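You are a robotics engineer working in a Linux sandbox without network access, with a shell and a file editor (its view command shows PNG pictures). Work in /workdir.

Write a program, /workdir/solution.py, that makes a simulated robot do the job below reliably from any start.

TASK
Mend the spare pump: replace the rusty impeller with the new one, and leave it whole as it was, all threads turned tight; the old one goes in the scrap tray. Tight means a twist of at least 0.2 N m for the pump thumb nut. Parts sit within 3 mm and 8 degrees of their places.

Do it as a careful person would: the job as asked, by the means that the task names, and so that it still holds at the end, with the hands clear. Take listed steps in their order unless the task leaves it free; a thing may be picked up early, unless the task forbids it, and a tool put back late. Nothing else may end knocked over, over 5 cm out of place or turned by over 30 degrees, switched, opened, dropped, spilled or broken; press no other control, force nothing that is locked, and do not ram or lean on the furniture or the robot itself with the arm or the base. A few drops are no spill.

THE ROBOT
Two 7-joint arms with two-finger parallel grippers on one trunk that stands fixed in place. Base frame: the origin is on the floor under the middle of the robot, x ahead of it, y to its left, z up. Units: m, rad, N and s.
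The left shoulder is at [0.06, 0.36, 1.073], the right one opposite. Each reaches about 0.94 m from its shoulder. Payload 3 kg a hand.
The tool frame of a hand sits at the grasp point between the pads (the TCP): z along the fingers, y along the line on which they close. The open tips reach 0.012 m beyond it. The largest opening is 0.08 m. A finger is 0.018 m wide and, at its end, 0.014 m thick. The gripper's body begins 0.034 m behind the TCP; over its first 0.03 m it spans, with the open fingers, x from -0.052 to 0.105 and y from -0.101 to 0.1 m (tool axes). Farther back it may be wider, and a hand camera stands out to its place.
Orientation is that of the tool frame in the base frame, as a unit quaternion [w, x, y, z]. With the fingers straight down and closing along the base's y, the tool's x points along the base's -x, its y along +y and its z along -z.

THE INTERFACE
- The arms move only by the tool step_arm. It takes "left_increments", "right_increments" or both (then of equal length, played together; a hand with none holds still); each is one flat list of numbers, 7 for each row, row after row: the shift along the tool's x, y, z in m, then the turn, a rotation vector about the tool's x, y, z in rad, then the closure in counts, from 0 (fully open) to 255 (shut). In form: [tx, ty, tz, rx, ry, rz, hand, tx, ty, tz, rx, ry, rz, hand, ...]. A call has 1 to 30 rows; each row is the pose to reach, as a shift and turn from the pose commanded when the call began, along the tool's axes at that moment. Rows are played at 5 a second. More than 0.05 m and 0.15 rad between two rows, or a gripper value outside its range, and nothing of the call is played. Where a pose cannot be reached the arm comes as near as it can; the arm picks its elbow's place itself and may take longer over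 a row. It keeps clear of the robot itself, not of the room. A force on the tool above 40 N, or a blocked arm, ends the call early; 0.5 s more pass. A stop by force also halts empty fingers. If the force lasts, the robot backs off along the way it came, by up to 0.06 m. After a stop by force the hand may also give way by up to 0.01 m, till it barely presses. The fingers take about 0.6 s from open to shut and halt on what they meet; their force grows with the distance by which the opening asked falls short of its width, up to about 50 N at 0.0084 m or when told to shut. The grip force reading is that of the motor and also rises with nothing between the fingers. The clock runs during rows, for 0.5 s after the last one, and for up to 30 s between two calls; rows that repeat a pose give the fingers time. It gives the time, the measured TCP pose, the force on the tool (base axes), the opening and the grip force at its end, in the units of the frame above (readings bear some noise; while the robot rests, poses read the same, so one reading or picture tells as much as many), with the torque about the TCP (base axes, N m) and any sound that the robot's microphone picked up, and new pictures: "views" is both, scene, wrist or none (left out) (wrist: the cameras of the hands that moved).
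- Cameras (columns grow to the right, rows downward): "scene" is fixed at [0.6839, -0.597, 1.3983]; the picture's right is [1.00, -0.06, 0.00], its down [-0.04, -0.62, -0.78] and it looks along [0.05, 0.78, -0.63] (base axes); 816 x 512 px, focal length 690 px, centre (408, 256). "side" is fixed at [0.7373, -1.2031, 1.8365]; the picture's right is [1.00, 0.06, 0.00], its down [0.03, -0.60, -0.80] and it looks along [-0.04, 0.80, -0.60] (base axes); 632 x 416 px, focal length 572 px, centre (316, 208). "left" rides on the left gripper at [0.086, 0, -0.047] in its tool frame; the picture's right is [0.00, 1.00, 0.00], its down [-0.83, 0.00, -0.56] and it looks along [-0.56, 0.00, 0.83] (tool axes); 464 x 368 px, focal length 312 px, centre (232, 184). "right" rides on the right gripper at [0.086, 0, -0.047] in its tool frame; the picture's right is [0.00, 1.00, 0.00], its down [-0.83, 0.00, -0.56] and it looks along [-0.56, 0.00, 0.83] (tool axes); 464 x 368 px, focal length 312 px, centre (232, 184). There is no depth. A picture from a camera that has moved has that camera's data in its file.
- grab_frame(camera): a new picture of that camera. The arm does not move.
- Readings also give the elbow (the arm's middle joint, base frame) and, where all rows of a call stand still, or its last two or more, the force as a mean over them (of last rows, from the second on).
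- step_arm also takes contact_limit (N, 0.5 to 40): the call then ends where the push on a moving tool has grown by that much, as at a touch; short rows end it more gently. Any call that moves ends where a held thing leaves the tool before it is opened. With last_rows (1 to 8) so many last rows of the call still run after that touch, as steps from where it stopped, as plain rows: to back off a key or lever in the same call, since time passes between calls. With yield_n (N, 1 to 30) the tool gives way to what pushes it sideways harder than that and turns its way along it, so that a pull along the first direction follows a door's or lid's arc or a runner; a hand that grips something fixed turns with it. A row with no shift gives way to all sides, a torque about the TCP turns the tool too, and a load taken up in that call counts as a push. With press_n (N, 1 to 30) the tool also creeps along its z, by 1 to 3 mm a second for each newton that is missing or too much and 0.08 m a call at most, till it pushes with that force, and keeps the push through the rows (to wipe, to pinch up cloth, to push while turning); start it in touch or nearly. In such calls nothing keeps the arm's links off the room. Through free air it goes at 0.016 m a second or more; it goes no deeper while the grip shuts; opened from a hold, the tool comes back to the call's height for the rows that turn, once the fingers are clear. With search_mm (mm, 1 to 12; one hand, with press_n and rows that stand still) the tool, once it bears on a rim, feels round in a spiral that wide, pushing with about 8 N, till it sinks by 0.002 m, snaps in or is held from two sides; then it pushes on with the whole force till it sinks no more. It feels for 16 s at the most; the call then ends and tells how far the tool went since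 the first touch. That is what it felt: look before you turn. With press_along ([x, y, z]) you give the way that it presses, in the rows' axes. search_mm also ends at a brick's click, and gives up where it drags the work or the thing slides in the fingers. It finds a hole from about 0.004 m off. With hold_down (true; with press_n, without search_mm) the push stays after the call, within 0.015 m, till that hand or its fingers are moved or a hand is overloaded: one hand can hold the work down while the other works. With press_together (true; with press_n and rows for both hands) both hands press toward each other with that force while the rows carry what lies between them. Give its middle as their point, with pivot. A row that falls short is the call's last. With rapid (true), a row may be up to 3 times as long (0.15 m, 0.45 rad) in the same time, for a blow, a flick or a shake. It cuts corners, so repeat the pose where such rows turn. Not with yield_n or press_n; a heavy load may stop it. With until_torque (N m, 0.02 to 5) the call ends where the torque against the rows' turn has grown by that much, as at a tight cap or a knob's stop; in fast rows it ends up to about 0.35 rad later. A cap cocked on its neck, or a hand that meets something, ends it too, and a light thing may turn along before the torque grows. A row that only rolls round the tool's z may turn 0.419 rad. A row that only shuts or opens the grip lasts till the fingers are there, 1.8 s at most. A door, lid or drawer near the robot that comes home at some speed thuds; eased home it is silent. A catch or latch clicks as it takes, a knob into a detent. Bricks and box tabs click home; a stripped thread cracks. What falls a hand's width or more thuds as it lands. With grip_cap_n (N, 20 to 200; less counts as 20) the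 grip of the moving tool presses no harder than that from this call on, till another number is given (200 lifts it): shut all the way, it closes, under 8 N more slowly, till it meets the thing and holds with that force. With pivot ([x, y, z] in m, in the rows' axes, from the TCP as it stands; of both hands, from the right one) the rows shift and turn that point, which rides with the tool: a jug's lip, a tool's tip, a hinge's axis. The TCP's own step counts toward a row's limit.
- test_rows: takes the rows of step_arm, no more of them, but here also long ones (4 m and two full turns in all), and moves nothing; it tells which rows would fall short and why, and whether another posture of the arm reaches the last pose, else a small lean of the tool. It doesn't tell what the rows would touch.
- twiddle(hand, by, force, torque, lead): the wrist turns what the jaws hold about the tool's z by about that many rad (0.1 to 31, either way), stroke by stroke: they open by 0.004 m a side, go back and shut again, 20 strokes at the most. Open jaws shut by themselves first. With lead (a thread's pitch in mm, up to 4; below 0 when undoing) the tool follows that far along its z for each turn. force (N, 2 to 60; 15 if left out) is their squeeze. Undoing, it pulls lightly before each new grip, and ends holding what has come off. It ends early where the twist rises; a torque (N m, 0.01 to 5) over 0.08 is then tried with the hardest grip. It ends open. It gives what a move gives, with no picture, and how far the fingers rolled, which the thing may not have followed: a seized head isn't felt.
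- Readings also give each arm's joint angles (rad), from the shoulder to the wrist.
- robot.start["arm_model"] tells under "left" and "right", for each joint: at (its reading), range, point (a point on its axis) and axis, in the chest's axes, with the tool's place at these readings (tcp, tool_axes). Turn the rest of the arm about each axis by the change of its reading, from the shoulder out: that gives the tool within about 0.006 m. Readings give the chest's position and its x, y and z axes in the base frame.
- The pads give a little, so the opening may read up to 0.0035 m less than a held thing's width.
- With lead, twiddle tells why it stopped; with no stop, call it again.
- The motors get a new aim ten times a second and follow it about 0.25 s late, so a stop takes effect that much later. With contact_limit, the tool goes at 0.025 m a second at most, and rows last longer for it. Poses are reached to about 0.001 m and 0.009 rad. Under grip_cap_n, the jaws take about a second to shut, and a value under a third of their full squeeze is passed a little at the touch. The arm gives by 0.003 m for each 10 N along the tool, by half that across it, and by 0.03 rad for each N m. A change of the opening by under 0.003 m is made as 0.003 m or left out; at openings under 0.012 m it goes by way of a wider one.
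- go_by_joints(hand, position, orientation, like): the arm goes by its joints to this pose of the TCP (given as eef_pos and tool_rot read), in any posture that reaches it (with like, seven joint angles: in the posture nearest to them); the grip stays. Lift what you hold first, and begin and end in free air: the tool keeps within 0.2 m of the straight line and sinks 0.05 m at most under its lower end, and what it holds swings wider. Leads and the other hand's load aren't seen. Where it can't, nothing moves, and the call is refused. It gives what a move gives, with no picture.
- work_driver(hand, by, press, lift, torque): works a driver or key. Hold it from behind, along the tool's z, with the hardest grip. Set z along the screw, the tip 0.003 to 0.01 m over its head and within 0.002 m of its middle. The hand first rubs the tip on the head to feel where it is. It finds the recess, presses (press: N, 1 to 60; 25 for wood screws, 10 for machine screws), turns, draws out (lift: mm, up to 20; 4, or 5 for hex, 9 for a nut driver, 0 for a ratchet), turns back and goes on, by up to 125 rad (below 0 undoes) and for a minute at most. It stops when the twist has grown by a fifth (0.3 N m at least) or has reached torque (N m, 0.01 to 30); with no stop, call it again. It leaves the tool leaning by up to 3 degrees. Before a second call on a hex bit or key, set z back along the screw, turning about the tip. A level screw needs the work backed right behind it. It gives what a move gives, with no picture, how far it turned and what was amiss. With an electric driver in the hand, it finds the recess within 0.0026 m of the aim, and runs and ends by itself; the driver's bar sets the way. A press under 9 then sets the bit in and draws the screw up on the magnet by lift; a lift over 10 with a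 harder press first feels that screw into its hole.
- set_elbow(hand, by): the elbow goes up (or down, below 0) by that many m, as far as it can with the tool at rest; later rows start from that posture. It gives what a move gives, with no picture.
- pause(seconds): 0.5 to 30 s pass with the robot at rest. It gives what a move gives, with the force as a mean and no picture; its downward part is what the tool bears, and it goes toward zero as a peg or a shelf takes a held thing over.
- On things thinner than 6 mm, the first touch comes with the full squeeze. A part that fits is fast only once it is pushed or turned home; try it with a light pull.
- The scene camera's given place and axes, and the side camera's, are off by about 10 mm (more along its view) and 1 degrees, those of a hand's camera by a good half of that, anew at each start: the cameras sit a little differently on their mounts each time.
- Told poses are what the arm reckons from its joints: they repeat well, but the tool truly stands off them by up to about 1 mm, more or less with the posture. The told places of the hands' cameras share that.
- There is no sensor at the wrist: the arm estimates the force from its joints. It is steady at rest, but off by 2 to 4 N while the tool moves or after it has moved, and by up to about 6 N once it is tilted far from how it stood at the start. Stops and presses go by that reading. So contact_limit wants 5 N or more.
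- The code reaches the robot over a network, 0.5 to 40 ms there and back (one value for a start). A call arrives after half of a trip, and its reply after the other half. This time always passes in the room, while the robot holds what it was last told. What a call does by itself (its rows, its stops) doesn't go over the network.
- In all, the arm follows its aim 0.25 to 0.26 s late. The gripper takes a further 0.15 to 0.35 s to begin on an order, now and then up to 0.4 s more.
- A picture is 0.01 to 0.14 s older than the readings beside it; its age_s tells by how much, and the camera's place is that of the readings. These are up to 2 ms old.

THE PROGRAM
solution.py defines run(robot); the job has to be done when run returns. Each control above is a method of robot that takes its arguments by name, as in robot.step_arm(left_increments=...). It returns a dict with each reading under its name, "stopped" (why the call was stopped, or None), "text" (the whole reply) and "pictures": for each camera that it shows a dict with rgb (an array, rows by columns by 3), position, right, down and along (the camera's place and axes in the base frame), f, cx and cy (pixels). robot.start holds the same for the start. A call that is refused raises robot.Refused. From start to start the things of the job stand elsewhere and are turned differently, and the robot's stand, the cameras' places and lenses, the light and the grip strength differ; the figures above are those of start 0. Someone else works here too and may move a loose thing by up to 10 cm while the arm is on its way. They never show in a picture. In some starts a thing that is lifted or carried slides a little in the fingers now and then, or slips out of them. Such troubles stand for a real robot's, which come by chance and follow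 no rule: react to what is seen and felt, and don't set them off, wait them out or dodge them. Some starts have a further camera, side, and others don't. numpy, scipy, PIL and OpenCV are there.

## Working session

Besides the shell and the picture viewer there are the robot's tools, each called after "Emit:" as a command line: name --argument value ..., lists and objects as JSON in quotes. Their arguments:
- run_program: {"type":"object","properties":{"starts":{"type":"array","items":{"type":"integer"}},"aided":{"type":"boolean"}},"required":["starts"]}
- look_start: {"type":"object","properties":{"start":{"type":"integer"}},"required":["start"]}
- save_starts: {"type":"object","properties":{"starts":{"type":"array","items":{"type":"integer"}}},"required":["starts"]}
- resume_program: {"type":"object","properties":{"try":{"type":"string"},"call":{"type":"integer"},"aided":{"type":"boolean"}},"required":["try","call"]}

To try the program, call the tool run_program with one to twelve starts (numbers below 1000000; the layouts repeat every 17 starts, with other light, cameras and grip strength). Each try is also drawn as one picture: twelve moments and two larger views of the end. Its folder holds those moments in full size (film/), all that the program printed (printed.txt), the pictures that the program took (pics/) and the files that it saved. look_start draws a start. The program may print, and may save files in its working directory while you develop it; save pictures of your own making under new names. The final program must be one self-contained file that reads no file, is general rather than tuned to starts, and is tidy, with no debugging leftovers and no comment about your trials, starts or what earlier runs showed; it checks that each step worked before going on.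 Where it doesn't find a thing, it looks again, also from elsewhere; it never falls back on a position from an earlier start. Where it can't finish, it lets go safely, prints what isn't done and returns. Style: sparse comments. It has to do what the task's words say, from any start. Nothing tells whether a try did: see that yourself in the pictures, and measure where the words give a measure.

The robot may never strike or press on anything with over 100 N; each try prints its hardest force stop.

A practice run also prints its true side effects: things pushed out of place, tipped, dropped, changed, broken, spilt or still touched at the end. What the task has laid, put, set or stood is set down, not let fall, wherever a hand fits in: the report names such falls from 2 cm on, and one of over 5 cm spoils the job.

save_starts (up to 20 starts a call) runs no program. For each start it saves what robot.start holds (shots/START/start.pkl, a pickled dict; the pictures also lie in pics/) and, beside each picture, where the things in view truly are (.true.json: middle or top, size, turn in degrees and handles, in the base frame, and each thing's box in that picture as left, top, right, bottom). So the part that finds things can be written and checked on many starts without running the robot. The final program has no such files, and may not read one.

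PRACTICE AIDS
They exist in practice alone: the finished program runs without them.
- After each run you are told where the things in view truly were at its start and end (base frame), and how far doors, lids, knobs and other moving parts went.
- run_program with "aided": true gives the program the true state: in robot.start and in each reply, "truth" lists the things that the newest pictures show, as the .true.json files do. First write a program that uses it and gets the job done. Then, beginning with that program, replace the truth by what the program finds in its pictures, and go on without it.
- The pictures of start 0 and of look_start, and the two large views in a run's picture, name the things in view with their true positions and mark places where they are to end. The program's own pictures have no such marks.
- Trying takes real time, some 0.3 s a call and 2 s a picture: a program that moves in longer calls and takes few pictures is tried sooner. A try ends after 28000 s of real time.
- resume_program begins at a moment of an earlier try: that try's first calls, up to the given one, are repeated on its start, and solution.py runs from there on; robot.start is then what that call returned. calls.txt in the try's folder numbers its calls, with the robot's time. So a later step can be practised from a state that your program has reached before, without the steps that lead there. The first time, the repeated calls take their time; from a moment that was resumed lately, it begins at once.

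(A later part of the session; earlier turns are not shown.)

```bash
cd /workdir && ls && wc -l src/* && cat src/c_arm.py
```

```text
build.py
dev
exp
lg.sh
mont.py
pics
pr.sh
runs
shots
solution.py
src
src_v1
src_v2
src_v3
start0
tmp
util.py
  229 src/a_view.py
  169 src/b_parts.py
  151 src/c_arm.py
  219 src/d_bench.py
  653 src/e_job.py
  121 src/z_dev.py
 1542 total


# The hand points down; `yaw` is the way its camera looks, and `lean` tips the fingers that way.
Pose = namedtuple("Pose", "place yaw lean")
HAND_CAMERA = np.array([0.086, 0.0, -0.047])
# Points on the gripper's body, on the box and the camera at its sides, and round the wrist.
HAND_BODY = np.array([[side * x, y, z] for side in (1, -1) for x, z in ((0.007, -0.034), (0.02, -0.034), (0.026, -0.06), (0.033, -0.09))
                      for y in np.linspace(-0.102, 0.102, 21)]
                     + [[x, y, z] for y in (-0.016, -0.005, 0.005, 0.016)
                        for x, z in ((-0.052, -0.082), (-0.052, -0.064), (-0.052, -0.046), (-0.038, -0.046), (0.055, -0.075),
                                     (0.075, -0.062), (0.086, -0.056), (0.097, -0.051), (0.11, -0.07))])
WRIST = rings((0.07, -0.15), (0.1, -0.15), (0.125, -0.15), count=24)


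def raised(pose, by):
    return pose._replace(place=pose.place + by * UP)


def tool_axes(yaw, lean):
    yaw, lean = np.broadcast_arrays(yaw, lean)
    c, s, upright, tipped = np.cos(yaw), np.sin(yaw), np.cos(lean), np.sin(lean)
    rows = [[-upright * c, -s, tipped * c], [-upright * s, c, tipped * s], [-tipped, 0 * c, -upright]]
    return np.moveaxis(np.array(rows), (0, 1), (-2, -1))


def finger_points(opening):
    return np.array([[x, side * (opening / 2 + out), z] for x in (-0.009, 0, 0.009) for side in (1, -1)
                     for out, z in ((0, 0.012), (0.013, 0.012), (0, -0.008), (0.018, -0.008), (0.012, -0.023), (0.026, -0.023))])


def carried(points, pose):
    return np.asarray(pose.place)[..., None, :] + points @ np.swapaxes(tool_axes(pose.yaw, pose.lean), -1, -2)


def along(poses, step, turn):
    """Evenly spaced poses on the way through the given ones, without the first."""
    table = np.array([[*p.place, p.yaw, p.lean] for p in poses])
    change = np.diff(table, axis=0)
    rows = np.r_[0, np.cumsum(np.maximum(np.linalg.norm(change[:, :3], axis=1) / step, np.hypot(*change[:, 3:].T) / turn) + 1e-9)]
    even = np.linspace(0, rows[-1], int(rows[-1]) + 2)[1:]
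    return [Pose(r[:3], r[3], r[4]) for r in np.array([np.interp(even, rows, column) for column in table.T]).T]


class Arm:
    def __init__(self, robot, name):
        self.robot, self.name, self.reply = robot, name, robot.start
        self.side = 1 if name == "left" else -1
        self.shoulder = np.array(robot.start["chest position"]) + [0.06, 0.36 * self.side, 0]
        self.rest = Pose(self.shoulder + [0.33, 0.12 * self.side, 0.05], 0.0, 0.0)
        self.camera = Camera()
        self.pump = None
        self.opening = 0.08
        self.ordered = self.place, self.axes
        self.pose = self.measured()

    @property
    def place(self):
        return np.array(self.reply[self.name + "_eef_pos"], float)

    @property
    def axes(self):
        return Rot.from_quat(np.roll(self.reply[self.name + "_tool_rot"], -1)).as_matrix()

    @property
    def width(self):
        return self.reply[self.name + "_gripper_width"]

    def bearing(self, place):
        return np.arctan2(place[..., 1] - self.shoulder[1], place[..., 0] - self.shoulder[0])

    def measured(self):
        axes = self.axes
        rough = self.bearing(self.place) + self.side * self.reply[self.name + "_joint angles"][6]
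        return Pose(self.place, rough + wrap(np.arctan2(-axes[0, 1], axes[1, 1]) - rough), np.arctan2(-axes[2, 0], -axes[2, 2]))

    def reaches(self, pose, spare=0.0):
        fingers = tool_axes(pose.yaw, pose.lean)[..., 2]
        wrist = pose.place - 0.207 * fingers - self.shoulder
        ahead = (wrist * fingers).sum(axis=-1)
        aside = np.sqrt((wrist ** 2).sum(axis=-1) - ahead ** 2) - 0.088
        roll = self.side * (pose.yaw - self.bearing(pose.place))
        return (np.hypot(ahead, aside) < 0.707 - spare) & (aside > 0.2) & (roll > -3.4) & (roll < 1.85)

    def outline(self, pose):
        """Points on the hand and on the wrist, which bulges back along the arm and to its left."""
        bulge = self.bearing(pose.place) + 2.2 - pose.yaw
        wrist = WRIST + 0.04 * np.stack([-np.cos(bulge), np.sin(bulge), 0 * bulge], axis=-1)[..., None, :]
        return np.concatenate([carried(HAND_BODY, pose), carried(wrist, pose)], axis=-2)

    def nearest(self, pose):
        """The pose, shifted as far as it takes to bring it within reach."""
        bearing = self.bearing(pose.place)
        outward = 1 if apart(pose.place, self.shoulder) < 0.5 else -1
        for _ in range(80):
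            if self.reaches(pose._replace(yaw=bearing + np.clip(pose.yaw - bearing, -1.5, 1.5)), 0.01):
                break
            pose = pose._replace(place=pose.place + 0.01 * outward * heading(bearing) + 0.005 * UP * (pose.place[2] < 1.0))
        return pose

    def play(self, steps, **options):
        """Play (pose, opening) rows, where no pose means standing still; tells why they were stopped."""
        for first in range(0, len(steps), 30):
            place, axes = origin, frame = self.ordered
            rows = []
            for pose, opening in steps[first:first + 30]:
                if pose is not None:
                    self.pose, place, axes = pose, pose.place, tool_axes(pose.yaw, pose.lean)
                rows += [*frame.T @ (place - origin), *Rot.from_matrix(frame.T @ axes).as_rotvec(), round(255 * max(0, 1 - opening / 0.08))]
                self.opening = opening
            self.reply = self.robot.step_arm(**{self.name + "_increments": [round(float(v), 7) for v in rows]}, **options)
            stopped = self.reply["stopped"]
            self.ordered = place, axes
            if stopped and "row's line" in stopped:
                way = place - origin
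                place = origin + way * np.clip((self.place - origin) @ way / (way @ way + 1e-12), 0, 1)
                self.ordered, self.pose = (place, axes), self.pose._replace(place=place)
            elif stopped or "press_n" in options or np.linalg.norm(self.place - place) > 0.006:
                self.ordered, self.pose = (self.place, self.axes), self.measured()
            if stopped:
                return stopped
        return None

    def move(self, pose, step=0.02, turn=0.14, **options):
        return self.play([(p, self.opening) for p in along([self.pose, pose], step, turn)], **options)

    def trim(self):
        """In free air, take up most of the gap between the pose asked for and the pose reached."""
        place, axes = self.ordered
        twist = Rot.from_matrix(self.axes @ axes.T).as_rotvec()
        self.ordered = place + 0.7 * (self.place - place), Rot.from_rotvec(0.5 * twist).as_matrix() @ axes

    def raise_elbow(self):
        with suppress(self.robot.Refused):
            self.reply = self.robot.set_elbow(hand=self.name, by=0.3)

    def fingers(self, opening, **options):
        self.play([(None, opening)], **options)

    def lower(self, pose, beyond):
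        """Go down gently to the pose, and a little beyond, till the hand bears; tells how far above the pose it is."""
        for _ in range(3):
            before = self.place[2]
            stopped = self.move(raised(pose, -beyond), 0.003, contact_limit=6)
            if "force" not in (stopped or "") or self.place[2] < pose.place[2] + 0.0015 or self.place[2] > before - 0.001:
                break
        return self.place[2] - pose.place[2]

    def look(self):
        """A picture whose camera place is reckoned from the tool's, so that the two share their errors."""
        picture = self.robot.grab_frame(camera=self.name)["pictures"][self.name]
        return View({**picture, "position": self.place + self.axes @ HAND_CAMERA}, self.camera)
```

```bash
cd /workdir && cat src/e_job.py
```

```text
Hold = namedtuple("Hold", "place axes width")


class Job:
    def __init__(self, robot):
        self.robot = robot
        self.arms = [Arm(robot, "right"), Arm(robot, "left")]
        self.fixed = {name: Camera() for name in ("scene", "side") if name in robot.start["pictures"]}
        self.nuts = [Part(f"thumb nut {k + 1}", NUT, stud) for k, stud in enumerate(STUDS)]
        self.cover = Part("cover", COVER)
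        self.rusty = Part("rusty impeller", RUSTY)
        self.new = Part("new impeller", NEW, fitted=False)
        self.bench = Bench([*self.nuts, self.cover, self.rusty, self.new])
        self.held = self.hold = self.cover_spot = None

    # Moving

    def travel(self, goal, opening=None):
        arm = self.arm
        opening = arm.opening if opening is None else opening
        points = np.vstack([finger_points(arm.width), finger_points(opening)])
        if self.held:
            points = np.vstack([points, self.load()])
        way = self.bench.way(arm, arm.pose, goal, points, self.held)
        pace = (0.02, 0.14) if self.held else (0.035, 0.3)
        rows = []
        for leg in ([arm.pose, way[0]], way, [way[-1], goal]):
            if leg is way or leg[0].place[2] != leg[-1].place[2]:
                rows += along(leg, *pace) + [leg[-1]]
        stopped = arm.play([(pose, opening) for pose in rows], rapid=not self.held)
        self.check_grip()
        if stopped:
            raise Trouble(f"the {arm.name} arm was stopped on its way")
        if abs(goal.lean) > 0.35:
            arm.raise_elbow()
        arm.trim()

    def rise(self, by, step=0.008):
        self.arm.move(raised(self.arm.pose, by), step)
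        self.check_grip()

    def withdraw(self, arm):
        above = arm.nearest(Pose(at(arm.place, arm.rest.place[2] - 0.12), arm.pose.yaw, 0.0))
        if arm.place[2] < above.place[2]:
            arm.move(raised(arm.pose, 0.03), 0.02)
            arm.move(above, 0.04)
        arm.move(arm.rest, 0.045, 0.3, rapid=True)

    def use(self, arm):
        if arm is not self.arm:
            self.withdraw(self.arm)
            self.arm = arm
        if arm.pump:
            self.bench.set_pump(*arm.pump)

    def look_from(self, place, yaw=None):
        """Take a picture with the hand as near to this place as it reaches."""
        arm = self.arm
        pose = Pose(place, arm.bearing(place) if yaw is None else yaw, arm.pose.lean if self.held else 0.0)
        for _ in range(2):
            pose = arm.nearest(pose)
            pose = self.bench.way(arm, pose, pose, finger_points(0.08), self.held)[-1]
        self.travel(pose, None if self.held else 0.08)
        return arm.look()

    def come_near(self, place):
        if not self.held and not self.arm.reaches(Pose(at(place, self.bench.origin[2] + 0.16), self.arm.bearing(place), 0.15)):
            self.use(min(self.arms, key=lambda a: abs(apart(a.shoulder, place) - 0.5)))

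    def fixed_views(self):
        return [View(self.robot.grab_frame(camera=name)["pictures"][name], camera) for name, camera in self.fixed.items()]

    # Finding

    def survey(self):
        for arm in self.arms:
            self.withdraw(arm)
        self.find_pump()
        for arm in sorted(self.arms, key=lambda a: -apart(a.shoulder, self.bench.origin)):
            self.use(arm)
            self.measure_pump()
        views = [self.look_from(self.bench.spot([x, -0.12, 0.36]), self.facing()) for x in (0.15, -0.15)]
        for view in views:
            self.bench.chart(view)
        self.find_tray(views)
        self.find(self.new, views)
        self.cover_spot = self.choose_spot(self.cover, COVER.grip, 0.0)[0], 0.075

    def facing(self):
        bearing = self.arm.bearing(self.bench.origin)
        return bearing + np.clip(wrap(self.bench.yaw + PI / 2 - bearing), -1.4, 1.4)

    def find_pump(self):
        middle = np.array([0.65, 0.0, USUAL_BENCH_HEIGHT])
        yaws = np.radians(np.arange(-180, 180, 7.5))
        guesses = sorted((best_of(*scan(view, PUMP_MARKS, middle, 0.45, 0.006, yaws)) for view in self.fixed_views()), key=lambda g: -g[1])
        guesses += [(middle + [0, y, 0], 0, -PI / 2) for y in (0, -0.25, 0.25)]
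        for place, _, yaw in guesses:
            self.bench.set_pump(place, yaw)
            self.use(max(self.arms, key=lambda a: apart(a.shoulder, place)))
            view = self.look_from(self.bench.spot([0, -0.06, 0.34]), self.facing())
            place, score, yaw = best_of(*scan(view, PUMP_MARKS, place, 0.25, 0.004, np.radians(np.arange(-180, 180, 3))))
            if score > 0.55 and match_pump(view, place, yaw):
                self.bench.set_pump(place, yaw)
                self.bench.find_leaflet(view)
                return
        raise Trouble("the pump was not found")

    def measure_pump(self):
        """Look at the pump from all round and touch it, to learn how this hand's camera sits."""
        arm, bench = self.arm, self.bench
        bearing = arm.bearing(bench.origin)
        sightings = []
        for turn, ahead, aside, height in ((0, -0.05, 0, 0.3), (1.3, 0, 0.04, 0.2), (0, -0.02, -0.05, 0.18), (0, -0.02, 0.05, 0.17),
                                           (-1.3, -0.01, 0, 0.16), (-2.6, 0, 0, 0.18)):
            yaw = bearing + arm.side * turn
            view = self.look_from(bench.origin + about_z(yaw) @ [ahead, aside * arm.side, height], yaw)
            matches = match_pump(view, bench.origin, bench.yaw)
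            if matches:
                sightings.append((view, matches))
                bench.set_pump(*calibrate(sightings, bench.origin, bench.yaw))
        if len(sightings) < 4:
            raise Trouble("the closed pump could not be made out")
        inlet = bench.spot([0, 0, COVER.seat + 0.04 + 0.012])
        lean = next((lean for lean in LEANS if arm.reaches(Pose(inlet, bearing, lean))), None)
        if lean is not None:
            touch = Pose(inlet + (0.007 * lean * UP - 0.005 * np.sign(lean) * heading(bearing)), bearing, lean)
            self.travel(raised(touch, 0.02), 0.02)
            above = arm.lower(touch, 0.02)
            self.rise(0.03, 0.02)
            if abs(above) > 0.018:
                raise Trouble("the pump's inlet was not felt")
            bench.set_pump(*calibrate(sightings, bench.origin + above * UP, bench.yaw))
        arm.pump = bench.origin, bench.yaw
        for view, _ in sightings:
            bench.chart(view)

    def search_views(self, near, glimpse):
        """Hand views of where a thing was, of where the fixed cameras see it, then of the whole bench."""
        def view_of(place, height, turn=0.0):
            self.come_near(place)
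            return self.look_from(at(place, self.bench.origin[2] + height), self.arm.bearing(place) + turn)

        if near is not None:
            for height, turn in ((0.2, 0.0), (0.26, 1.4), (0.26, -1.4)):
                yield view_of(near, height, turn)
        self.travel(self.arm.rest._replace(lean=self.arm.pose.lean))
        for place in [glimpse(view) for view in self.fixed_views()]:
            if place is not None:
                yield view_of(place, 0.2)
        for x in (0.0, 0.18, 0.36, -0.18, -0.36):
            for y, turn in ((-0.12, 0.0), (0.04, -1.4 * self.arm.side)):
                yield view_of(self.bench.spot([x, y, 0]), 0.26, turn)

    def tray_in(self, view, middle, span):
        place, score, yaw = best_of(*scan(view, TRAY_MARKS, at(middle, self.bench.origin[2]), span, 0.006, np.radians(np.arange(0, 180, 10))))
        place, score, yaw = best_of(*scan(view, TRAY_MARKS, place, 0.012, 0.002, yaw + np.radians(np.r_[-9:10:3, 81:100:3])))
        return (place, yaw) if score > 0.55 else (None, None)

    def find_tray(self, views):
        bench = self.bench
        for view in chain(views, self.search_views(bench.tray and bench.tray[0], lambda v: self.tray_in(v, bench.origin, 0.55)[0])):
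            tray = self.tray_in(view, bench.origin, 0.55)
            if tray[0] is not None:
                bench.tray = tray
                return
        raise Trouble("the scrap tray was not found")

    def glimpses(self, view, part):
        """Places on the bench where the picture has the part's colours, the likeliest first."""
        bench = self.bench
        places, scores, _ = scan(view, part.shape.marks, bench.origin, 0.5, 0.003)
        x, y, _ = bench.local(places).T
        likely = (scores > 0.35) & (abs(x) < WORK_SPAN) & (y < bench.leaflet + 0.3 * (abs(x) > 0.28))
        places, scores = places[likely], scores[likely]
        for middle, radius in bench.decoys(part):
            scores[view.passes(places + 0.01 * UP, middle) < radius] = 0
        if part.place is not None:
            scores -= np.linalg.norm((places - part.place)[:, :2], axis=1).clip(0, 0.15)
        return peaks(places, scores, 0.025, 3)

    def see(self, view, part):
        """Whether the picture shows the part upright on the bench; notes where."""
        for place in self.glimpses(view, part):
            found = fit_upright(view, part.shape, place)
            if found.quality > (0.7 if part.shape is NUT else 0.45):
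                part.note(found)
                return True
        return False

    def circle(self, part, place, back):
        """Look at a place from four sides, and fit the part there whichever way up it lies."""
        self.come_near(place)
        arm = self.arm
        yaws = arm.bearing(place) + arm.side * np.array([1.4, 0, -1.4, -2.8])
        over = at(place, self.bench.origin[2] + 0.105 + 1.5 * part.shape.tiers[-1][1])
        views = [self.look_from(over - back * heading(yaw), yaw) for yaw in sorted(yaws, reverse=bool(arm.pose.yaw > yaws.mean()))]
        return self.bench.locate(views, part, place)

    def find(self, part, views=()):
        if any(self.see(view, part) for view in views):
            return
        if part.place is not None:
            part.place = at(part.middle, self.bench.origin[2])
        for sure in (part.shape.sure, 0.85 * part.shape.sure):
            views = self.search_views(part.place, lambda v: next(iter(self.glimpses(v, part)), None))
            tried = []
            for place in chain([part.place], (place for view in views for place in self.glimpses(view, part))):
                if place is None or len(tried) > 11 or any(apart(place, other) < 0.03 for other in tried):
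                    continue
                tried.append(place)
                found = self.circle(part, place, 0.035)
                if 0.65 * sure < found.quality <= sure:
                    found = self.circle(part, found.place, -0.01)
                if found.quality > sure:
                    return part.note(found)
        raise Trouble(f"the {part.name} was not found")

    def is_there(self, view, part):
        edges = part.shape.hull if part.askew else part.shape.edges
        found = fit([view], edges, part.place, part.axes, (0.002, 0.002, 0.0005, 0, 0, 0.05 if part.shape.period else 0))
        return found.quality > 0.22 and apart(found.place, part.place) < 0.003

    # Holding

    def grip(self, part, width):
        """Shut the fingers on the part and note how it lies between them."""
        arm = self.arm
        arm.fingers(0.0, grip_cap_n=200)
        if abs(arm.width - width) > 0.0035 and not (part.shape is NUT and part.askew and arm.width > 0.007):
            arm.fingers(max(arm.width, width) + 0.012)
            return False
        self.take_hold(part)
        return True

    def take_hold(self, part):
        arm = self.arm
        axes = arm.axes.T @ part.axes
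        squared = axes[:, 2] * ([0, 1, 0] if part.shape is NUT and arm.width < 0.02 else [1, 0, 1])
        axes = Rot.from_quat([*np.cross(axes[:, 2], squared), np.linalg.norm(squared) + axes[:, 2] @ squared + 1e-9]).as_matrix() @ axes
        middle = arm.axes.T @ (part.middle - arm.place) * [1, 0, 1]
        self.held, self.hold = part, Hold(middle - part.shape.core[1] * axes[:, 2], axes, arm.width)
        part.fitted = False

    def load(self):
        return self.hold.place + self.held.shape.bulk @ self.hold.axes.T

    def check_grip(self):
        part, arm = self.held, self.arm
        if part:
            part.place, part.axes = arm.place + arm.axes @ self.hold.place, arm.axes @ self.hold.axes
            if arm.width < self.hold.width - 0.005 or "left the tool" in (arm.reply["stopped"] or ""):
                arm.play([(None, 0.0)] * 5)
                if abs(arm.width - self.hold.width) < 0.005:
                    raise Misfit(f"the {part.name} has shifted in the fingers")
                self.held = None
                arm.fingers(self.hold.width + 0.012)
                raise Lost(f"the {part.name} slipped from the fingers")

    def check_hold(self):
        """Look whether the held part has slid in the fingers."""
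        part, arm = self.held, self.arm
        self.check_grip()
        view, edges = arm.look(), part.shape.edges
        frame = about_z(arm.pose.yaw)
        spin = 0.1 if part.shape.period else 0
        still = fit([view], edges, part.place, part.axes, (0.0003, 0.0005, 0.0003, 0, 0.01, spin / 10), (4, 2), frame)
        slid = best_fit(fit([view], edges, part.place + frame @ [x, 0, z], part.axes, (0.003, 0.0005, 0.003, 0, 0.1, spin), (12, 6, 3, 2), frame)
                        for x, z in ((0, 0), (0.004, 0), (-0.004, 0), (0, -0.004), (0, -0.008)))
        moved = np.linalg.norm(slid.place - part.place) > 0.0025 or Rot.from_matrix(slid.axes @ part.axes.T).magnitude() > 0.07
        if moved and slid.quality > max(0.3, still.quality + 0.15):
            part.place, part.axes = slid.place, slid.axes
            self.take_hold(part)
        return view

    def release(self):
        self.check_grip()
        part, self.held = self.held, None
        if part.askew:
            self.arm.play([(None, self.hold.width + 0.005)] * 8)
        self.arm.fingers(self.hold.width + 0.012)
        self.rise(0.05, 0.015)

    def pose_for(self, place, yaw, lean):
        """The hand's pose that puts the held part at this place."""
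        return Pose(place - tool_axes(yaw, lean) @ self.hold.place, yaw, lean)

    def level_lean(self):
        """The hand's lean at which the held part is upright."""
        axis = self.hold.axes[:, 2]
        return np.arctan2(-axis[0], -axis[2]) if abs(axis[1]) < 0.7 else 0.0

    def plan_grasp(self, part, onward=None, arms=None, failed=()):
        """The easiest arm, pose and width to take the part, counting the effort of what is to follow."""
        options = []
        for arm, lean, lift in product(arms or self.arms, LEANS if part.fitted else LEANS + STEEP_LEANS, (0.0, 0.006) if part.shape is NUT else (0.0,)):
            poses, skew, widths = part.grasp(YAWS, lean, lift)
            efforts = self.bench.effort(arm, poses, part, None if part.fitted else widths.max()) + 4 * skew + 50 * lift
            efforts[skew > 0.2] += 12 if part.shape is NUT else np.inf
            if part.askew:
                axis = part.axes[:, 2] @ tool_axes(YAWS, lean)
< truncated lines 305-337 >
....move(raised(pose, 0.035), 0.01)
            arm.trim()
            if arm.lower(pose, 0) < 0.003 and (failed or not flat or self.is_there(arm.look(), part)) and self.grip(part, width):
                high = part.foot - self.bench.origin[2]
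                self.rise(max(0.015, (STUD_TOP + 0.005 - high) * (high > 0.02)), 0.005)
                if askew or pose.lean in STEEP_LEANS:
                    raise Misfit(f"the {part.name} has to be stood in the open first")
                return
            self.rise(0.05, 0.015)
            self.find(part, [arm.look()] if flat else [])
            if np.linalg.norm(part.place - expected) < 0.003:
                failed.append(pose)
        raise Trouble(f"the {part.name} could not be picked up")

    def choose_spot(self, part, height, lean):
        arm, bench = self.arm, self.bench
        places, lack = bench.free_spots(part, self.cover_spot if self.cover.fitted and part is not self.cover else None)
        costs = 60 * lack
        for weight, end in ((1.5, bench.spot(part.home)), (2.5, part.place)):
            costs += weight * (apart(places.T, end) + 3 * bench.crossing(part, end, places))
        grips = places + height * UP
        costs[~arm.reaches(Pose(grips, arm.bearing(grips), lean * (abs(lean) < 0.35)), 0.015)] = np.inf
        best = np.inf, None, None
        for k in np.argsort(costs):
            if costs[k] >= best[0]:
                break
            efforts = bench.effort(arm, Pose(grips[k], YAWS, lean), part, self.hold.width if self.held else part.shape.width)
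            efforts += costs[k] + 0.25 * bool(self.held) * abs(YAWS - arm.pose.yaw)
            if efforts.min() < best[0]:
                best = efforts.min(), places[k], YAWS[efforts.argmin()]
        if best[1] is None:
            raise Trouble(f"there is no room on the bench for the {part.name}")
        return best[1:]

    def landing(self):
        """The hand's height and lean that put the held part on the bench as nearly upright as the hand allows."""
        for lean in np.linspace(np.clip(self.level_lean(), -1.0, 0.8), 0, 80):
            down = -tool_axes(0.0, lean)[2]
            height = max((self.load() @ down).max(), (finger_points(0.0) @ down).max())
            if height > (HAND_BODY @ down).max() + 0.001:
                break
        return height, lean

    def set_down(self, pose):
        if self.arm.pose.place[2] > pose.place[2] + 0.03:
            self.arm.move(raised(pose, 0.025), 0.01)
            self.check_grip()
        above = self.arm.lower(pose, 0.008)
        self.check_grip()
        if above > 0.011:
            self.rise(0.03)
            return False
        self.release()
        return True

    def put_aside(self):
        part = self.held
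        for attempt in range(8):
            hold, (height, lean) = self.hold, self.landing()
            spot, yaw = self.choose_spot(part, height, lean)
            pose = Pose(spot + height * UP, yaw, lean)
            self.travel(raised(pose, 0.045))
            view = self.arm.look() if part.askew else self.check_hold()
            if attempt > 4 or self.hold is hold and self.bench.is_clear(view, spot, part):
                if self.set_down(pose):
                    return self.find(part, [] if part.askew else [self.arm.look()])
                self.bench.taken.append((spot, 0.03))
        raise Trouble(f"the {part.name} could not be set down")

    def fetch(self, part, onward):
        if not part.fitted:
            self.pick_up(part, onward)
        elif part.shape is NUT:
            self.unscrew(part)
        else:
            self.lift_out(part, onward)

    def deliver(self, part, action=None, onward=None):
        """Do something with the part, or just stand it on the bench, fetching it again if it slips or will not fit."""
        aside = False
        for _ in range(16):
            try:
                if not self.held:
                    aside = False
                    self.fetch(part, onward)
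                if action and not aside:
                    return action()
                self.put_aside()
            except Misfit:
                aside = True
            except Lost:
                self.find(part)
            if not (action or self.held or part.askew or part.foot > self.bench.origin[2] + 0.004):
                return
        raise Trouble(f"the {part.name} could not be put in its place")

    # The pump

    def lift_out(self, part, onward=None):
        arm = self.plan_grasp(part, onward)[0]
        self.use(arm)
        for _ in range(3):
            _, pose, width = self.plan_grasp(part, onward, [arm])
            self.travel(raised(pose, 0.035), width + 0.012)
            if arm.lower(pose, 0) < 0.003 and self.grip(part, width):
                return self.rise(STUD_TOP - part.shape.seat + 0.005, 0.004)
            self.rise(0.05, 0.015)
        raise Trouble(f"the {part.name} could not be gripped")

    def insert(self, place, yaw, free):
        """Lower the held part from `free` above this place on to it, feeling for the fit."""
        arm = self.arm
        self.travel(raised(self.pose_for(place, yaw, self.level_lean()), free + 0.012))
        turn = yaw_of(self.held.axes)
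        self.check_hold()
        if self.held.shape.period:
            yaw -= wrap(yaw_of(self.held.axes) - turn)
        pose = self.pose_for(place, yaw, self.level_lean())
        arm.move(raised(pose, free + 0.004), 0.004)
        self.check_grip()
        arm.trim()
        above = arm.lower(pose, 0.004)
        for _ in range(2):
            self.check_grip()
            if above > 0.0035:
                arm.play([(None, 0.0)] * 2, press_n=6, search_mm=4, press_along=[float(v) for v in -arm.ordered[1][2]])
                above = arm.place[2] - pose.place[2]
        self.check_grip()
        if above > 0.0035:
            self.rise(free + 0.01 - above, 0.003)
            raise Misfit(f"the {self.held.name} does not go on")

    def is_seated(self, part):
        home = self.bench.spot(part.home)

        def sits(found):
            return found.quality > 0.35 and np.linalg.norm(found.place - home) < 0.0025 and tilt_of(found.axes) < 0.14

        return (sits(fit([self.arm.look()], part.shape.edges, home, about_z(self.bench.yaw), (0.003, 0.003, 0.003, 0, 0, 0.03)))
                or any(sits(self.circle(part, home, back)) for back in (0.035, -0.01)))

    def seat_effort(self, part):
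        def effort(arm, lean):
            return self.bench.effort(arm, Pose(self.bench.spot(part.home) + part.shape.grip * UP, YAWS, lean), part).min()

        return effort

    def seat(self):
        part, bench = self.held, self.bench
        home = bench.spot(part.home)
        self.check_hold()
        turns = wrap(bench.yaw - yaw_of(part.axes)) + part.shape.period * np.arange(-6, 7)
        yaws = self.arm.measured().yaw + turns
        efforts = bench.effort(self.arm, Pose(home + part.shape.grip * UP, yaws, self.level_lean()), part)
        if part is self.cover:
            efforts += 2.0 * (np.arange(-6, 7) % 3 != 0)
        if not np.isfinite(efforts.min()):
            raise Misfit(f"this hand cannot bring the {part.name} to the pump")
        self.insert(home, yaws[efforts.argmin()], 0.021 if part is self.new else STUD_TOP - COVER.seat)
        self.release()
        part.fitted = True
        bench.set_pump(bench.origin, bench.yaw)
        if not self.is_seated(part):
            part.fitted = False
            self.find(part)
            raise Misfit(f"the {part.name} does not sit right")

    def tray_effort(self, arm, lean):
        return self.bench.effort(arm, Pose(self.bench.tray[0] + (0.004 + RUSTY.grip) * UP, YAWS, lean), self.rusty).min()

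    def scrap(self):
        arm, bench = self.arm, self.bench
        for _ in range(6):
            floor, lean = bench.tray[0] + 0.004 * UP, self.level_lean()
            efforts = bench.effort(arm, Pose(floor + RUSTY.grip * UP, YAWS, lean), self.rusty) + 0.25 * abs(YAWS - arm.pose.yaw)
            if not np.isfinite(efforts.min()):
                raise Misfit("this hand cannot bring the rusty impeller to the tray")
            pose = self.pose_for(floor, YAWS[efforts.argmin()], lean)
            self.travel(raised(pose, 0.05))
            self.find_tray([self.check_hold()])
            if apart(bench.tray[0], floor) < 0.008 and apart(arm.pose.place, pose.place) < 0.001 and self.set_down(pose):
                break
        if self.held or not self.is_scrapped():
            raise Misfit("the rusty impeller is not in the tray")

    def is_scrapped(self):
        bench = self.bench
        view = self.look_from(bench.tray[0] + 0.16 * UP)
        self.find_tray([view])
        place, score, _ = best_of(*scan(view, RUSTY.marks, bench.tray[0] + 0.004 * UP, 0.03, 0.002))
        if score > 0.4:
            self.rusty.place = place
        else:
            self.find(self.rusty, [view])
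        return apart(self.rusty.middle, bench.tray[0]) < 0.045 and self.rusty.foot < bench.origin[2] + 0.01

    def scrap_rusty(self):
        try:
            self.deliver(self.rusty, self.scrap, self.tray_effort)
        except Trouble:
            if self.held or self.rusty.fitted or not self.is_scrapped():
                raise

    def stroke_room(self, arm, nut, lean):
        """The effort of turning this nut, and the widest span of yaws that the hand has for it."""
        pose = Pose(self.bench.spot(nut.home) + (NUT.grip + 0.006 * abs(lean)) * UP, YAWS, lean)
        spans, count = ndimage.label(arm.reaches(pose) & (self.bench.room(arm, pose, nut) > 0.007))
        if not count:
            return np.inf, 0, 0
        yaws = YAWS[spans == 1 + np.bincount(spans)[1:].argmax()]
        if len(yaws) < 6:
            return np.inf, 0, 0
        return 2 / (yaws[-1] - yaws[0]) + 3 * abs(lean), yaws[0], yaws[-1]

    def regrip(self, pose, **options):
        """Open, swing to this pose and shut on the nut again."""
        arm, opening = self.arm, NUT.width + 0.012
        swing = [(p, opening) for p in along([arm.pose, pose], 0.01, 0.41)]
        stopped = arm.play([(None, opening)] + swing + [(None, 0.0)], rapid=True, **options)
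        if stopped or abs(arm.width - NUT.width) > 0.003:
            raise Trouble("the fingers lost the nut on its stud")

    def unscrew(self, nut):
        arm, lean = min(((a, lean) for a in self.arms for lean in LEANS), key=lambda o: self.stroke_room(o[0], nut, o[1])[0] + 0.2 * (o[0] is not self.arm))
        self.use(arm)
        effort, low, high = self.stroke_room(arm, nut, lean)
        if not np.isfinite(effort):
            raise Trouble(f"no hand can turn {nut.name}")
        grip = NUT.grip + 0.006 * abs(lean)
        seat = self.bench.spot(nut.home)
        self.travel(Pose(seat + (grip + 0.03) * UP, low, lean), NUT.width + 0.012)
        if arm.lower(Pose(seat + grip * UP, low, lean), 0) > 0.003:
            raise Trouble(f"the fingers do not get round {nut.name}")
        turned = 0.0
        while turned < 10:
            self.regrip(Pose(seat + (grip + min(turned * PITCH, THREAD)) * UP, low, lean), grip_cap_n=200)
            turned += (high - low) / (2 * PI)
            arm.move(raised(arm.pose, (high - low) / (2 * PI) * PITCH)._replace(yaw=high), turn=0.41, rapid=True)
            if turned * PITCH > THREAD - 0.0005:
                pose, before = arm.pose, arm.place[2]
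                arm.move(raised(pose, 0.004), 0.002)
                if arm.place[2] > before + 0.0027:
                    nut.place = arm.place - grip * UP
                    self.take_hold(nut)
                    self.rise(0.014, 0.003)
                    return
                arm.move(pose)
        raise Trouble(f"{nut.name} does not come off")

    def screw_on(self):
        nut, arm = self.held, self.arm
        self.check_hold()
        effort, low, high = self.stroke_room(arm, nut, self.level_lean())
        if not np.isfinite(effort):
            raise Misfit(f"this hand cannot turn {nut.name}")
        seat = self.bench.spot(nut.home)
        self.insert(seat + THREAD * UP, min(max(arm.pose.yaw, low + 0.7), high), STUD_TOP - NUT.seat - THREAD)
        lean = self.level_lean()
        self.held, nut.fitted = None, True
        nut.place, nut.axes = seat, np.eye(3)
        grip = NUT.grip + 0.006 * abs(lean)
        turned = (arm.pose.yaw - low) / (2 * PI)
        arm.move(raised(arm.pose, -0.0007 - turned * PITCH)._replace(yaw=low), turn=0.3, rapid=True)
        firm = 0
        while firm < 2:
            if turned > 10:
                raise Trouble(f"{nut.name} does not get tight")
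            left = THREAD / PITCH - 0.4 - turned
            last = left < 0.1
            sweep = high - low if last else min(high - low, 2 * PI * left)
            start = Pose(seat + (grip + max(THREAD - turned * PITCH, 0)) * UP, low + sweep, lean)
            self.regrip(start, grip_cap_n=40 if last else 200)
            end = Pose(seat + (grip + max(THREAD - (turned + sweep / (2 * PI)) * PITCH, 0)) * UP, low, lean)
            stopped = arm.move(end, turn=0.12, until_torque=0.33) if last else arm.move(end, turn=0.41, rapid=True)
            swept = start.yaw - arm.pose.yaw
            turned += swept / (2 * PI)
            firm = firm + 1 if stopped and "torque" in stopped and (swept < 0.6 or not firm) else 0
        arm.fingers(NUT.width + 0.012)
        self.rise(0.04, 0.015)
        if not self.is_seated(nut):
            raise Trouble(f"{nut.name} is tight but not down on the cover")

    # The whole job

    def steps(self):
        deliver = self.deliver
        return ([("look the bench over", self.survey)]
                + [(f"take off {nut.name}", partial(deliver, nut)) for nut in self.nuts]
                + [("take off the cover", partial(deliver, self.cover)),
                   ("scrap the rusty impeller", self.scrap_rusty),
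                   ("fit the new impeller", partial(deliver, self.new, self.seat, self.seat_effort(self.new))),
                   ("fit the cover", partial(deliver, self.cover, self.seat, self.seat_effort(self.cover)))]
                + [(f"tighten {nut.name}", partial(deliver, nut, self.screw_on, lambda arm, lean, nut=nut: self.stroke_room(arm, nut, lean)[0]))
                   for nut in self.nuts[::-1]])

    def let_go(self):
        arm = self.arm
        if self.held:
            with suppress(Trouble):
                self.put_aside()
        if self.held:
            arm.lower(arm.pose._replace(place=at(arm.pose.place, self.bench.origin[2] + 0.014)), 0)
        if arm.opening == 0:
            arm.fingers(arm.width + 0.012)
        self.withdraw(arm)


def run(robot):
    job = Job(robot)
    steps = job.steps()
    try:
        while steps:
            steps[0][1]()
            print("Done:", steps.pop(0)[0])
    except (Trouble, robot.Refused) as why:
        print(f"Stopped: {why}. Not done:", "; ".join(name for name, _ in steps))
    job.let_go()
```

```bash
cd /workdir && cat src/d_bench.py; cat exp/tip.py; cat lg.sh
```

```text
YAWS = np.radians(np.arange(-270, 271, 7.5))
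LEANS = (0.0, 0.08, 0.16, 0.24, 0.32, -0.15, -0.3, -0.5)
STEEP_LEANS = (-0.68, -0.8, -0.9, -1.0, 0.46, 0.61, 0.75)
WORK_SPAN = 0.42
CELL = 0.01
GRID = np.stack(np.meshgrid(np.arange(-0.5, 0.5, CELL), np.arange(-0.4, 0.3, CELL), [0.0], indexing="ij"), axis=-1)[:, :, 0]


class Part:
    def __init__(self, name, shape, home=(0.0, 0.0), fitted=True):
        self.name, self.shape, self.fitted = name, shape, fitted
        self.home = at(home, shape.seat)
        self.place, self.axes = None, np.eye(3)

    @property
    def askew(self):
        return tilt_of(self.axes) > 0.14

    @property
    def middle(self):
        return self.place + self.shape.core[1] * self.axes[:, 2]

    @property
    def foot(self):
        return self.place[2] + (self.shape.bulk @ self.axes[2]).min()

    def columns(self):
        """Tops and radii of upright cylinders that hold the part."""
        axis = self.axes[:, 2]
        columns = [(self.place + top * axis + (radius * np.hypot(*axis[:2]) + top * max(0, -axis[2])) * UP, radius) for radius, top in self.shape.tiers]
        if self.fitted and self.shape is COVER:
            return [(columns[0][0] + stud, 0.011) for stud in STUDS @ self.axes.T] + [(columns[0][0], 0.052), columns[1]]
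        return columns

    def note(self, found):
        """Take over a fit, in the one of its like-looking turns that is nearest to the turn known."""
        axes = found.axes if tilt_of(found.axes) > 0.07 else about_z(yaw_of(found.axes))
        turn = yaw_of(axes.T @ self.axes)
        self.place, self.axes = found.place, axes @ about_z(turn - wrap(turn, self.shape.period or PI))

    def grasp(self, yaws, lean, lift=0.0):
        """The poses in which fingers fit on the part, how far each is from square on it, and the widths that they meet."""
        axes, axis = tool_axes(yaws, lean), self.axes[:, 2]
        skew, widths = abs(axes[..., 1] @ axis), np.full(np.shape(yaws), self.shape.width)
        if self.shape is NUT:
            tips = 0.012 * np.cos(lean) + 0.009 * abs(np.sin(lean)) + (0.0012 if self.askew else 0.0035)
            place = at(self.middle, max(self.middle[2], self.foot + tips + lift * (axis[2] > -0.5)))
            skew, widths = np.minimum(skew, np.sqrt(abs(1 - skew ** 2))), np.where(skew > 0.7, 0.015, widths)
        elif axis[2] > 0:
            place = self.place + (self.shape.grip + 0.003 * min(1.0, 2 * abs(lean))) * axis
        else:
            place, widths = self.place + 0.002 * axis - 0.004 * axes[..., 2], widths * 0 + 2 * self.shape.tiers[0][0]
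        return Pose(place + 0 * axes[..., 2], yaws, lean), skew, widths


class Bench:
    """Where things stand, and where the hand has room."""

    def __init__(self, parts):
        self.parts = parts
        self.origin = self.yaw = self.tray = self.leaflet = None
        self.bare = np.zeros(GRID.shape[:2], bool)
        self.taken = []

    def spot(self, local):
        return self.origin + np.asarray(local) @ about_z(self.yaw).T

    def local(self, place):
        return (place - self.origin) @ about_z(self.yaw)

    def set_pump(self, origin, yaw):
        self.origin, self.yaw = origin, yaw
        for part in self.parts:
            if part.fitted:
                part.place, part.axes = self.spot(part.home), about_z(yaw)

    def chart(self, view):
        self.bare |= view.sample("green", view.project(self.spot(GRID)), 0.0) > 0.6

    def find_leaflet(self, view):
        """The leaflet leans back from a line behind the pump."""
        ys = np.arange(0.07, 0.3, 0.003)
        strip = np.stack(np.meshgrid(np.linspace(-0.15, 0.15, 31), ys, [0.0]), axis=-1)[:, :, 0]
        pixels = view.project(self.spot(strip))
        pale, green = (view.sample(kind, pixels, 0.0).mean(axis=1) for kind in ("pale", "green"))
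        self.leaflet = ys[np.argmin(np.cumsum(pale - 0.5 * green - 0.05))]

    def decoys(self, part):
        """Middles and radii of the other things that have this part's colour."""
        colour = part.shape.marks[0][0]
        others = [p for p in self.parts if p is not part and p.place is not None and p.shape.marks[0][0] == colour]
        outlet = [(self.spot([0.098, 0.03, 0.04]), 0.016)] if colour == "brass" else []
        return [(p.middle, p.shape.core[0] + 0.003) for p in others] + outlet

    def lumps(self, views, part, near):
        """Places in space where all the pictures have the part's colour, the likeliest first."""
        colour, radius = part.shape.marks[0][0], part.shape.core[0]
        marks = [(colour, ring(0.65 * radius, 0, 10), 1.0), (colour, ring(1.7 * radius, 0, 14), -0.5)]
        layers = [[scan(view, marks, at(near, self.origin[2] + height), 0.15, 0.003) for view in views] for height in np.arange(0.006, 0.115, 0.005)]
        places = np.vstack([layer[0][0] for layer in layers])
        scores = np.concatenate([np.mean([scores for _, scores, _ in layer], axis=0) for layer in layers])
        scores[self.gaps(places, part, np.inf) < 0.004] = 0
        for middle, size in self.decoys(part):
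            scores[np.linalg.norm(places - middle, axis=1) < size] = 0
        return peaks(places, scores - 0.3, 1.5 * radius, 6)

    def hiding(self, view, points, skip):
        """How much of each point's line of sight is taken up by known things."""
        rays = np.arange(0.004, 0.12, 0.003)[:, None, None] * unit(view.place - points)
        return (self.gaps(points + rays, skip) < 0.002).sum(axis=0)

    def is_clear(self, view, spot, held):
        """Whether the picture shows nothing in the way at this spot; notes what is."""
        radius = held.shape.tiers[0][0] + 0.015
        points = spot + rings(*[(r, 0.008) for r in np.arange(0.005, radius, 0.005)], count=40)
        points = points[(self.hiding(view, points, held) == 0) & (view.passes(points, held.middle) > held.shape.core[0] + 0.012)]
        taken = points[sum(view.sample(kind, view.project(points), 0.0) for kind in ("brass", "red")) > 0.6]
        if len(taken) > 6:
            self.taken.append((taken.mean(axis=0), 0.045))
        return len(taken) <= 6

    def locate(self, views, part, near):
        """The best fit of a loose part near this place, from the pictures in which it is not hidden."""
        fits = [Fit(None, None, 0.0)]
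        for middle in self.lumps(views, part, near):
            hidden = np.array([self.hiding(view, middle[None], part)[0] for view in views])
            clear = [view for view, depth in zip(views, hidden) if depth <= max(np.sort(hidden)[1], hidden.min() + 3)]
            found = fit_any_way_up(clear, part.shape, middle)
            if part.shape.period and tilt_of(found.axes) < 0.14:
                found = found._replace(axes=best_turn(clear, part.shape, found.place, found.axes))
            middle = found.place + part.shape.core[1] * found.axes[:, 2]
            if all(np.linalg.norm(middle - other) > 0.7 * radius for other, radius in self.decoys(part)):
                fits.append(found._replace(quality=found.quality - 0.05 * (len(clear) < 3)))
        return best_fit(fits)

    def blocks(self, skip):
        floor = self.origin[2]
        beyond = [(side * (WORK_SPAN + 0.5), 0, 0.5, 0.3, 0, 0.1) for side in (1, -1)]
        blocks = [(*self.spot([x, y, 0])[:2], self.yaw, *size, floor + top) for x, y, *size, top in PUMP_BLOCKS + beyond]
        if self.tray:
            for x, y, *size in ((0.063, 0, 0, 0.053), (-0.063, 0, 0, 0.053), (0, 0.053, 0.063, 0), (0, -0.053, 0.063, 0)):
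                blocks.append((*(self.tray[0] + about_z(self.tray[1]) @ [x, y, 0])[:2], self.tray[1], *size, 0.003, floor + 0.03))
        for part in self.parts:
            if part is not skip and part.place is not None:
                blocks += [(*top[:2], 0, 0, 0, radius, top[2]) for top, radius in part.columns()]
        return blocks

    def gaps(self, points, skip=None, over=0.0):
        """How far each point is from the leaflet and from the things that reach above the height `over`."""
        x, y, z = np.moveaxis(points, -1, 0)
        height = z - self.origin[2]
        gaps = np.maximum(0.9 * ((self.leaflet or 0.08) - self.local(points)[..., 1]) + 0.44 * height, height - 0.28)
        for bx, by, yaw, length, width, radius, top in self.blocks(skip):
            if top > over:
                c, s = np.cos(yaw), np.sin(yaw)
                flat = np.hypot((abs(c * (x - bx) + s * (y - by)) - length).clip(0), (abs(c * (y - by) - s * (x - bx)) - width).clip(0)) - radius
                gaps = np.minimum(gaps, np.hypot(flat.clip(0), (z - top).clip(0)))
        return gaps

    def room(self, arm, pose, part, width=None):
        """The hand's clearance while it takes or leaves the part in these poses; with a width, that of its fingers too."""
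        body = arm.outline(pose)
        room = self.gaps(body, part).min(axis=-1)
        if width:
            fingers = carried(finger_points(width + 0.012), pose)
            room = np.minimum(room, 0.003 + self.gaps(fingers, part, fingers[..., 2].min() + 0.001).min(axis=-1))
        return room * (body[..., 2].min(axis=-1) > self.origin[2] + 0.0003)

    def effort(self, arm, pose, part, width=None):
        within = arm.reaches(pose)
        room = self.room(arm, pose, part, width) if within.any() else 0.0 * within
        effort = 0.1 * abs(pose.yaw - arm.bearing(pose.place)) + 40 * (0.025 - room).clip(0) + (0.3 if part.askew else 2) * abs(pose.lean)
        return np.where(within & (room > 0.004), effort + 0.1 * ~arm.reaches(pose, 0.01), np.inf)

    def free_spots(self, part, keep=None):
        """Bare places on the bench, each with how much it lacks of the room that the part would like."""
        places = self.spot(GRID)
        gaps = self.gaps(places, part)
        if self.tray:
            gaps = np.minimum(gaps, np.linalg.norm(places - self.tray[0], axis=-1) - 0.06)
        explained = (gaps < 0.035) & ndimage.binary_closing(self.bare | (gaps <= 0), iterations=3)
        edge = ndimage.distance_transform_edt(np.pad(ndimage.median_filter(self.bare | explained, 3), 1))[1:-1, 1:-1] * CELL
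        for place, size in self.taken + ([keep] if keep else []):
            gaps = np.minimum(gaps, np.linalg.norm(places - place, axis=-1) - size)
        radius = part.shape.tiers[0][0]
        lack = (max(radius + 0.015, 0.05) - gaps).clip(0) + (0.09 - edge).clip(0) + 0.3 * GRID[..., 1].clip(0)
        lack += 0.2 * part.askew * (0.17 - edge).clip(0)
        usable = (gaps > radius + 0.008) & (edge > 0.04)
        return places[usable], lack[usable]

    def crossing(self, part, start, goals):
        """How much of the straight way to each goal leads over other things."""
        ways = at(start, self.origin[2]) - goals
        over = self.gaps(goals + np.linspace(0, 1, 40)[:, None, None] * ways, part) < 0.012
        return over.mean(axis=0) * np.linalg.norm(ways, axis=1)

    def way(self, arm, start, goal, points, held):
        """Poses from start to goal that pass low over what stands between, and over loose parts wherever they may be."""
        floor = self.origin[2] + 0.005 + max([0.01] + [p.shape.tiers[-1][1] for p in self.parts if not (p.fitted or p is held or p.shape is RUSTY)])
        poses = [start] + along([start, goal], 0.012, 0.1)
        places, yaws, leans = (np.array(column) for column in zip(*poses))
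        heights = places[:, 2]
        if held:
            heights[1:-1] = heights.min()
        direct = heights.copy()
        for _ in range(120):
            poses = Pose(places, yaws, leans)
            swept = np.concatenate([arm.outline(poses), carried(points, poses)], axis=1)
            tight = (self.gaps(swept, held).min(axis=1) < (0.011 if held else 0.02)) | (swept[..., 2].min(axis=1) < floor)
            if not tight.any():
                break
            heights[tight] += 0.004
        heights[:] = np.maximum(heights, ndimage.maximum_filter1d(heights * (heights > direct), 3))
        heights[:] = np.minimum(np.maximum.accumulate(heights), np.maximum.accumulate(heights[::-1])[::-1])
        for i, j in combinations(range(0 if held else len(heights)), 2):
            heights[i:j + 1] = np.maximum(heights[i:j + 1], np.linspace(heights[i], heights[j], j - i + 1))
        return [Pose(*p) for p in zip(places, yaws, leans)]

def _EXPERIMENT(job, k):
    global LEANS, STEEP_LEANS
    if k != 1: return
    spy, bench, part = job.robot, job.bench, job.new
    rng = np.random.default_rng(int(bench.origin[0] * 1e7))
    for i in range(3):
        keep = LEANS, STEEP_LEANS; LEANS, STEEP_LEANS = (0.75,), ()
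        try: job.pick_up(part)
        finally: LEANS, STEEP_LEANS = keep
        arm = job.arm
        spot, yaw = job.choose_spot(part, 0.04, -1.0)
        job.travel(Pose(spot + 0.045 * UP, yaw, -1.0)); job.held = None
        arm.fingers(0.035); spy.pause(seconds=2.0)
        job.look_from(at(part.place, bench.origin[2] + 0.3))
        t = [t for t in spy.truth if "new" in t["name"]][0]; t0 = spy.last["time_s"]
        print(f"\n{spy.n}", (bench.local(np.array(t["centre"])) * 1000).round().astype(int).tolist(), t["tilt"], end=" "); spy.log("#### drop")
        job.find(part)
        if part.askew: job.deliver(part)
        print("ok", round(spy.last["time_s"] - t0), end=" ")
    raise SystemExit
_p2 = print
def print(*a, **k):
    if a and a[0] == "!" and "stood in the open" in a[-1]: return _p2("regrasp", end=" ")
    _p2(*a, **k)
#!/bin/bash
# lg.sh RUN FROM TO
awk -v a=$2 -v b=$3 '/^  [0-9]+ /{n=$1} n>=a && n<=b' runs/$1/log.txt | sed 's/in row \([0-9]*\) ([a-z]* hand): /r\1 /; s/the force on the tool changed.*/CONTACT/; s/contact_limit/cl/; s/grip_cap_n/g/; s/ step / /; s/  */ /g; s/\[ /[/g; s/ \]/]/g' | cut -c1-${4:-170}
```

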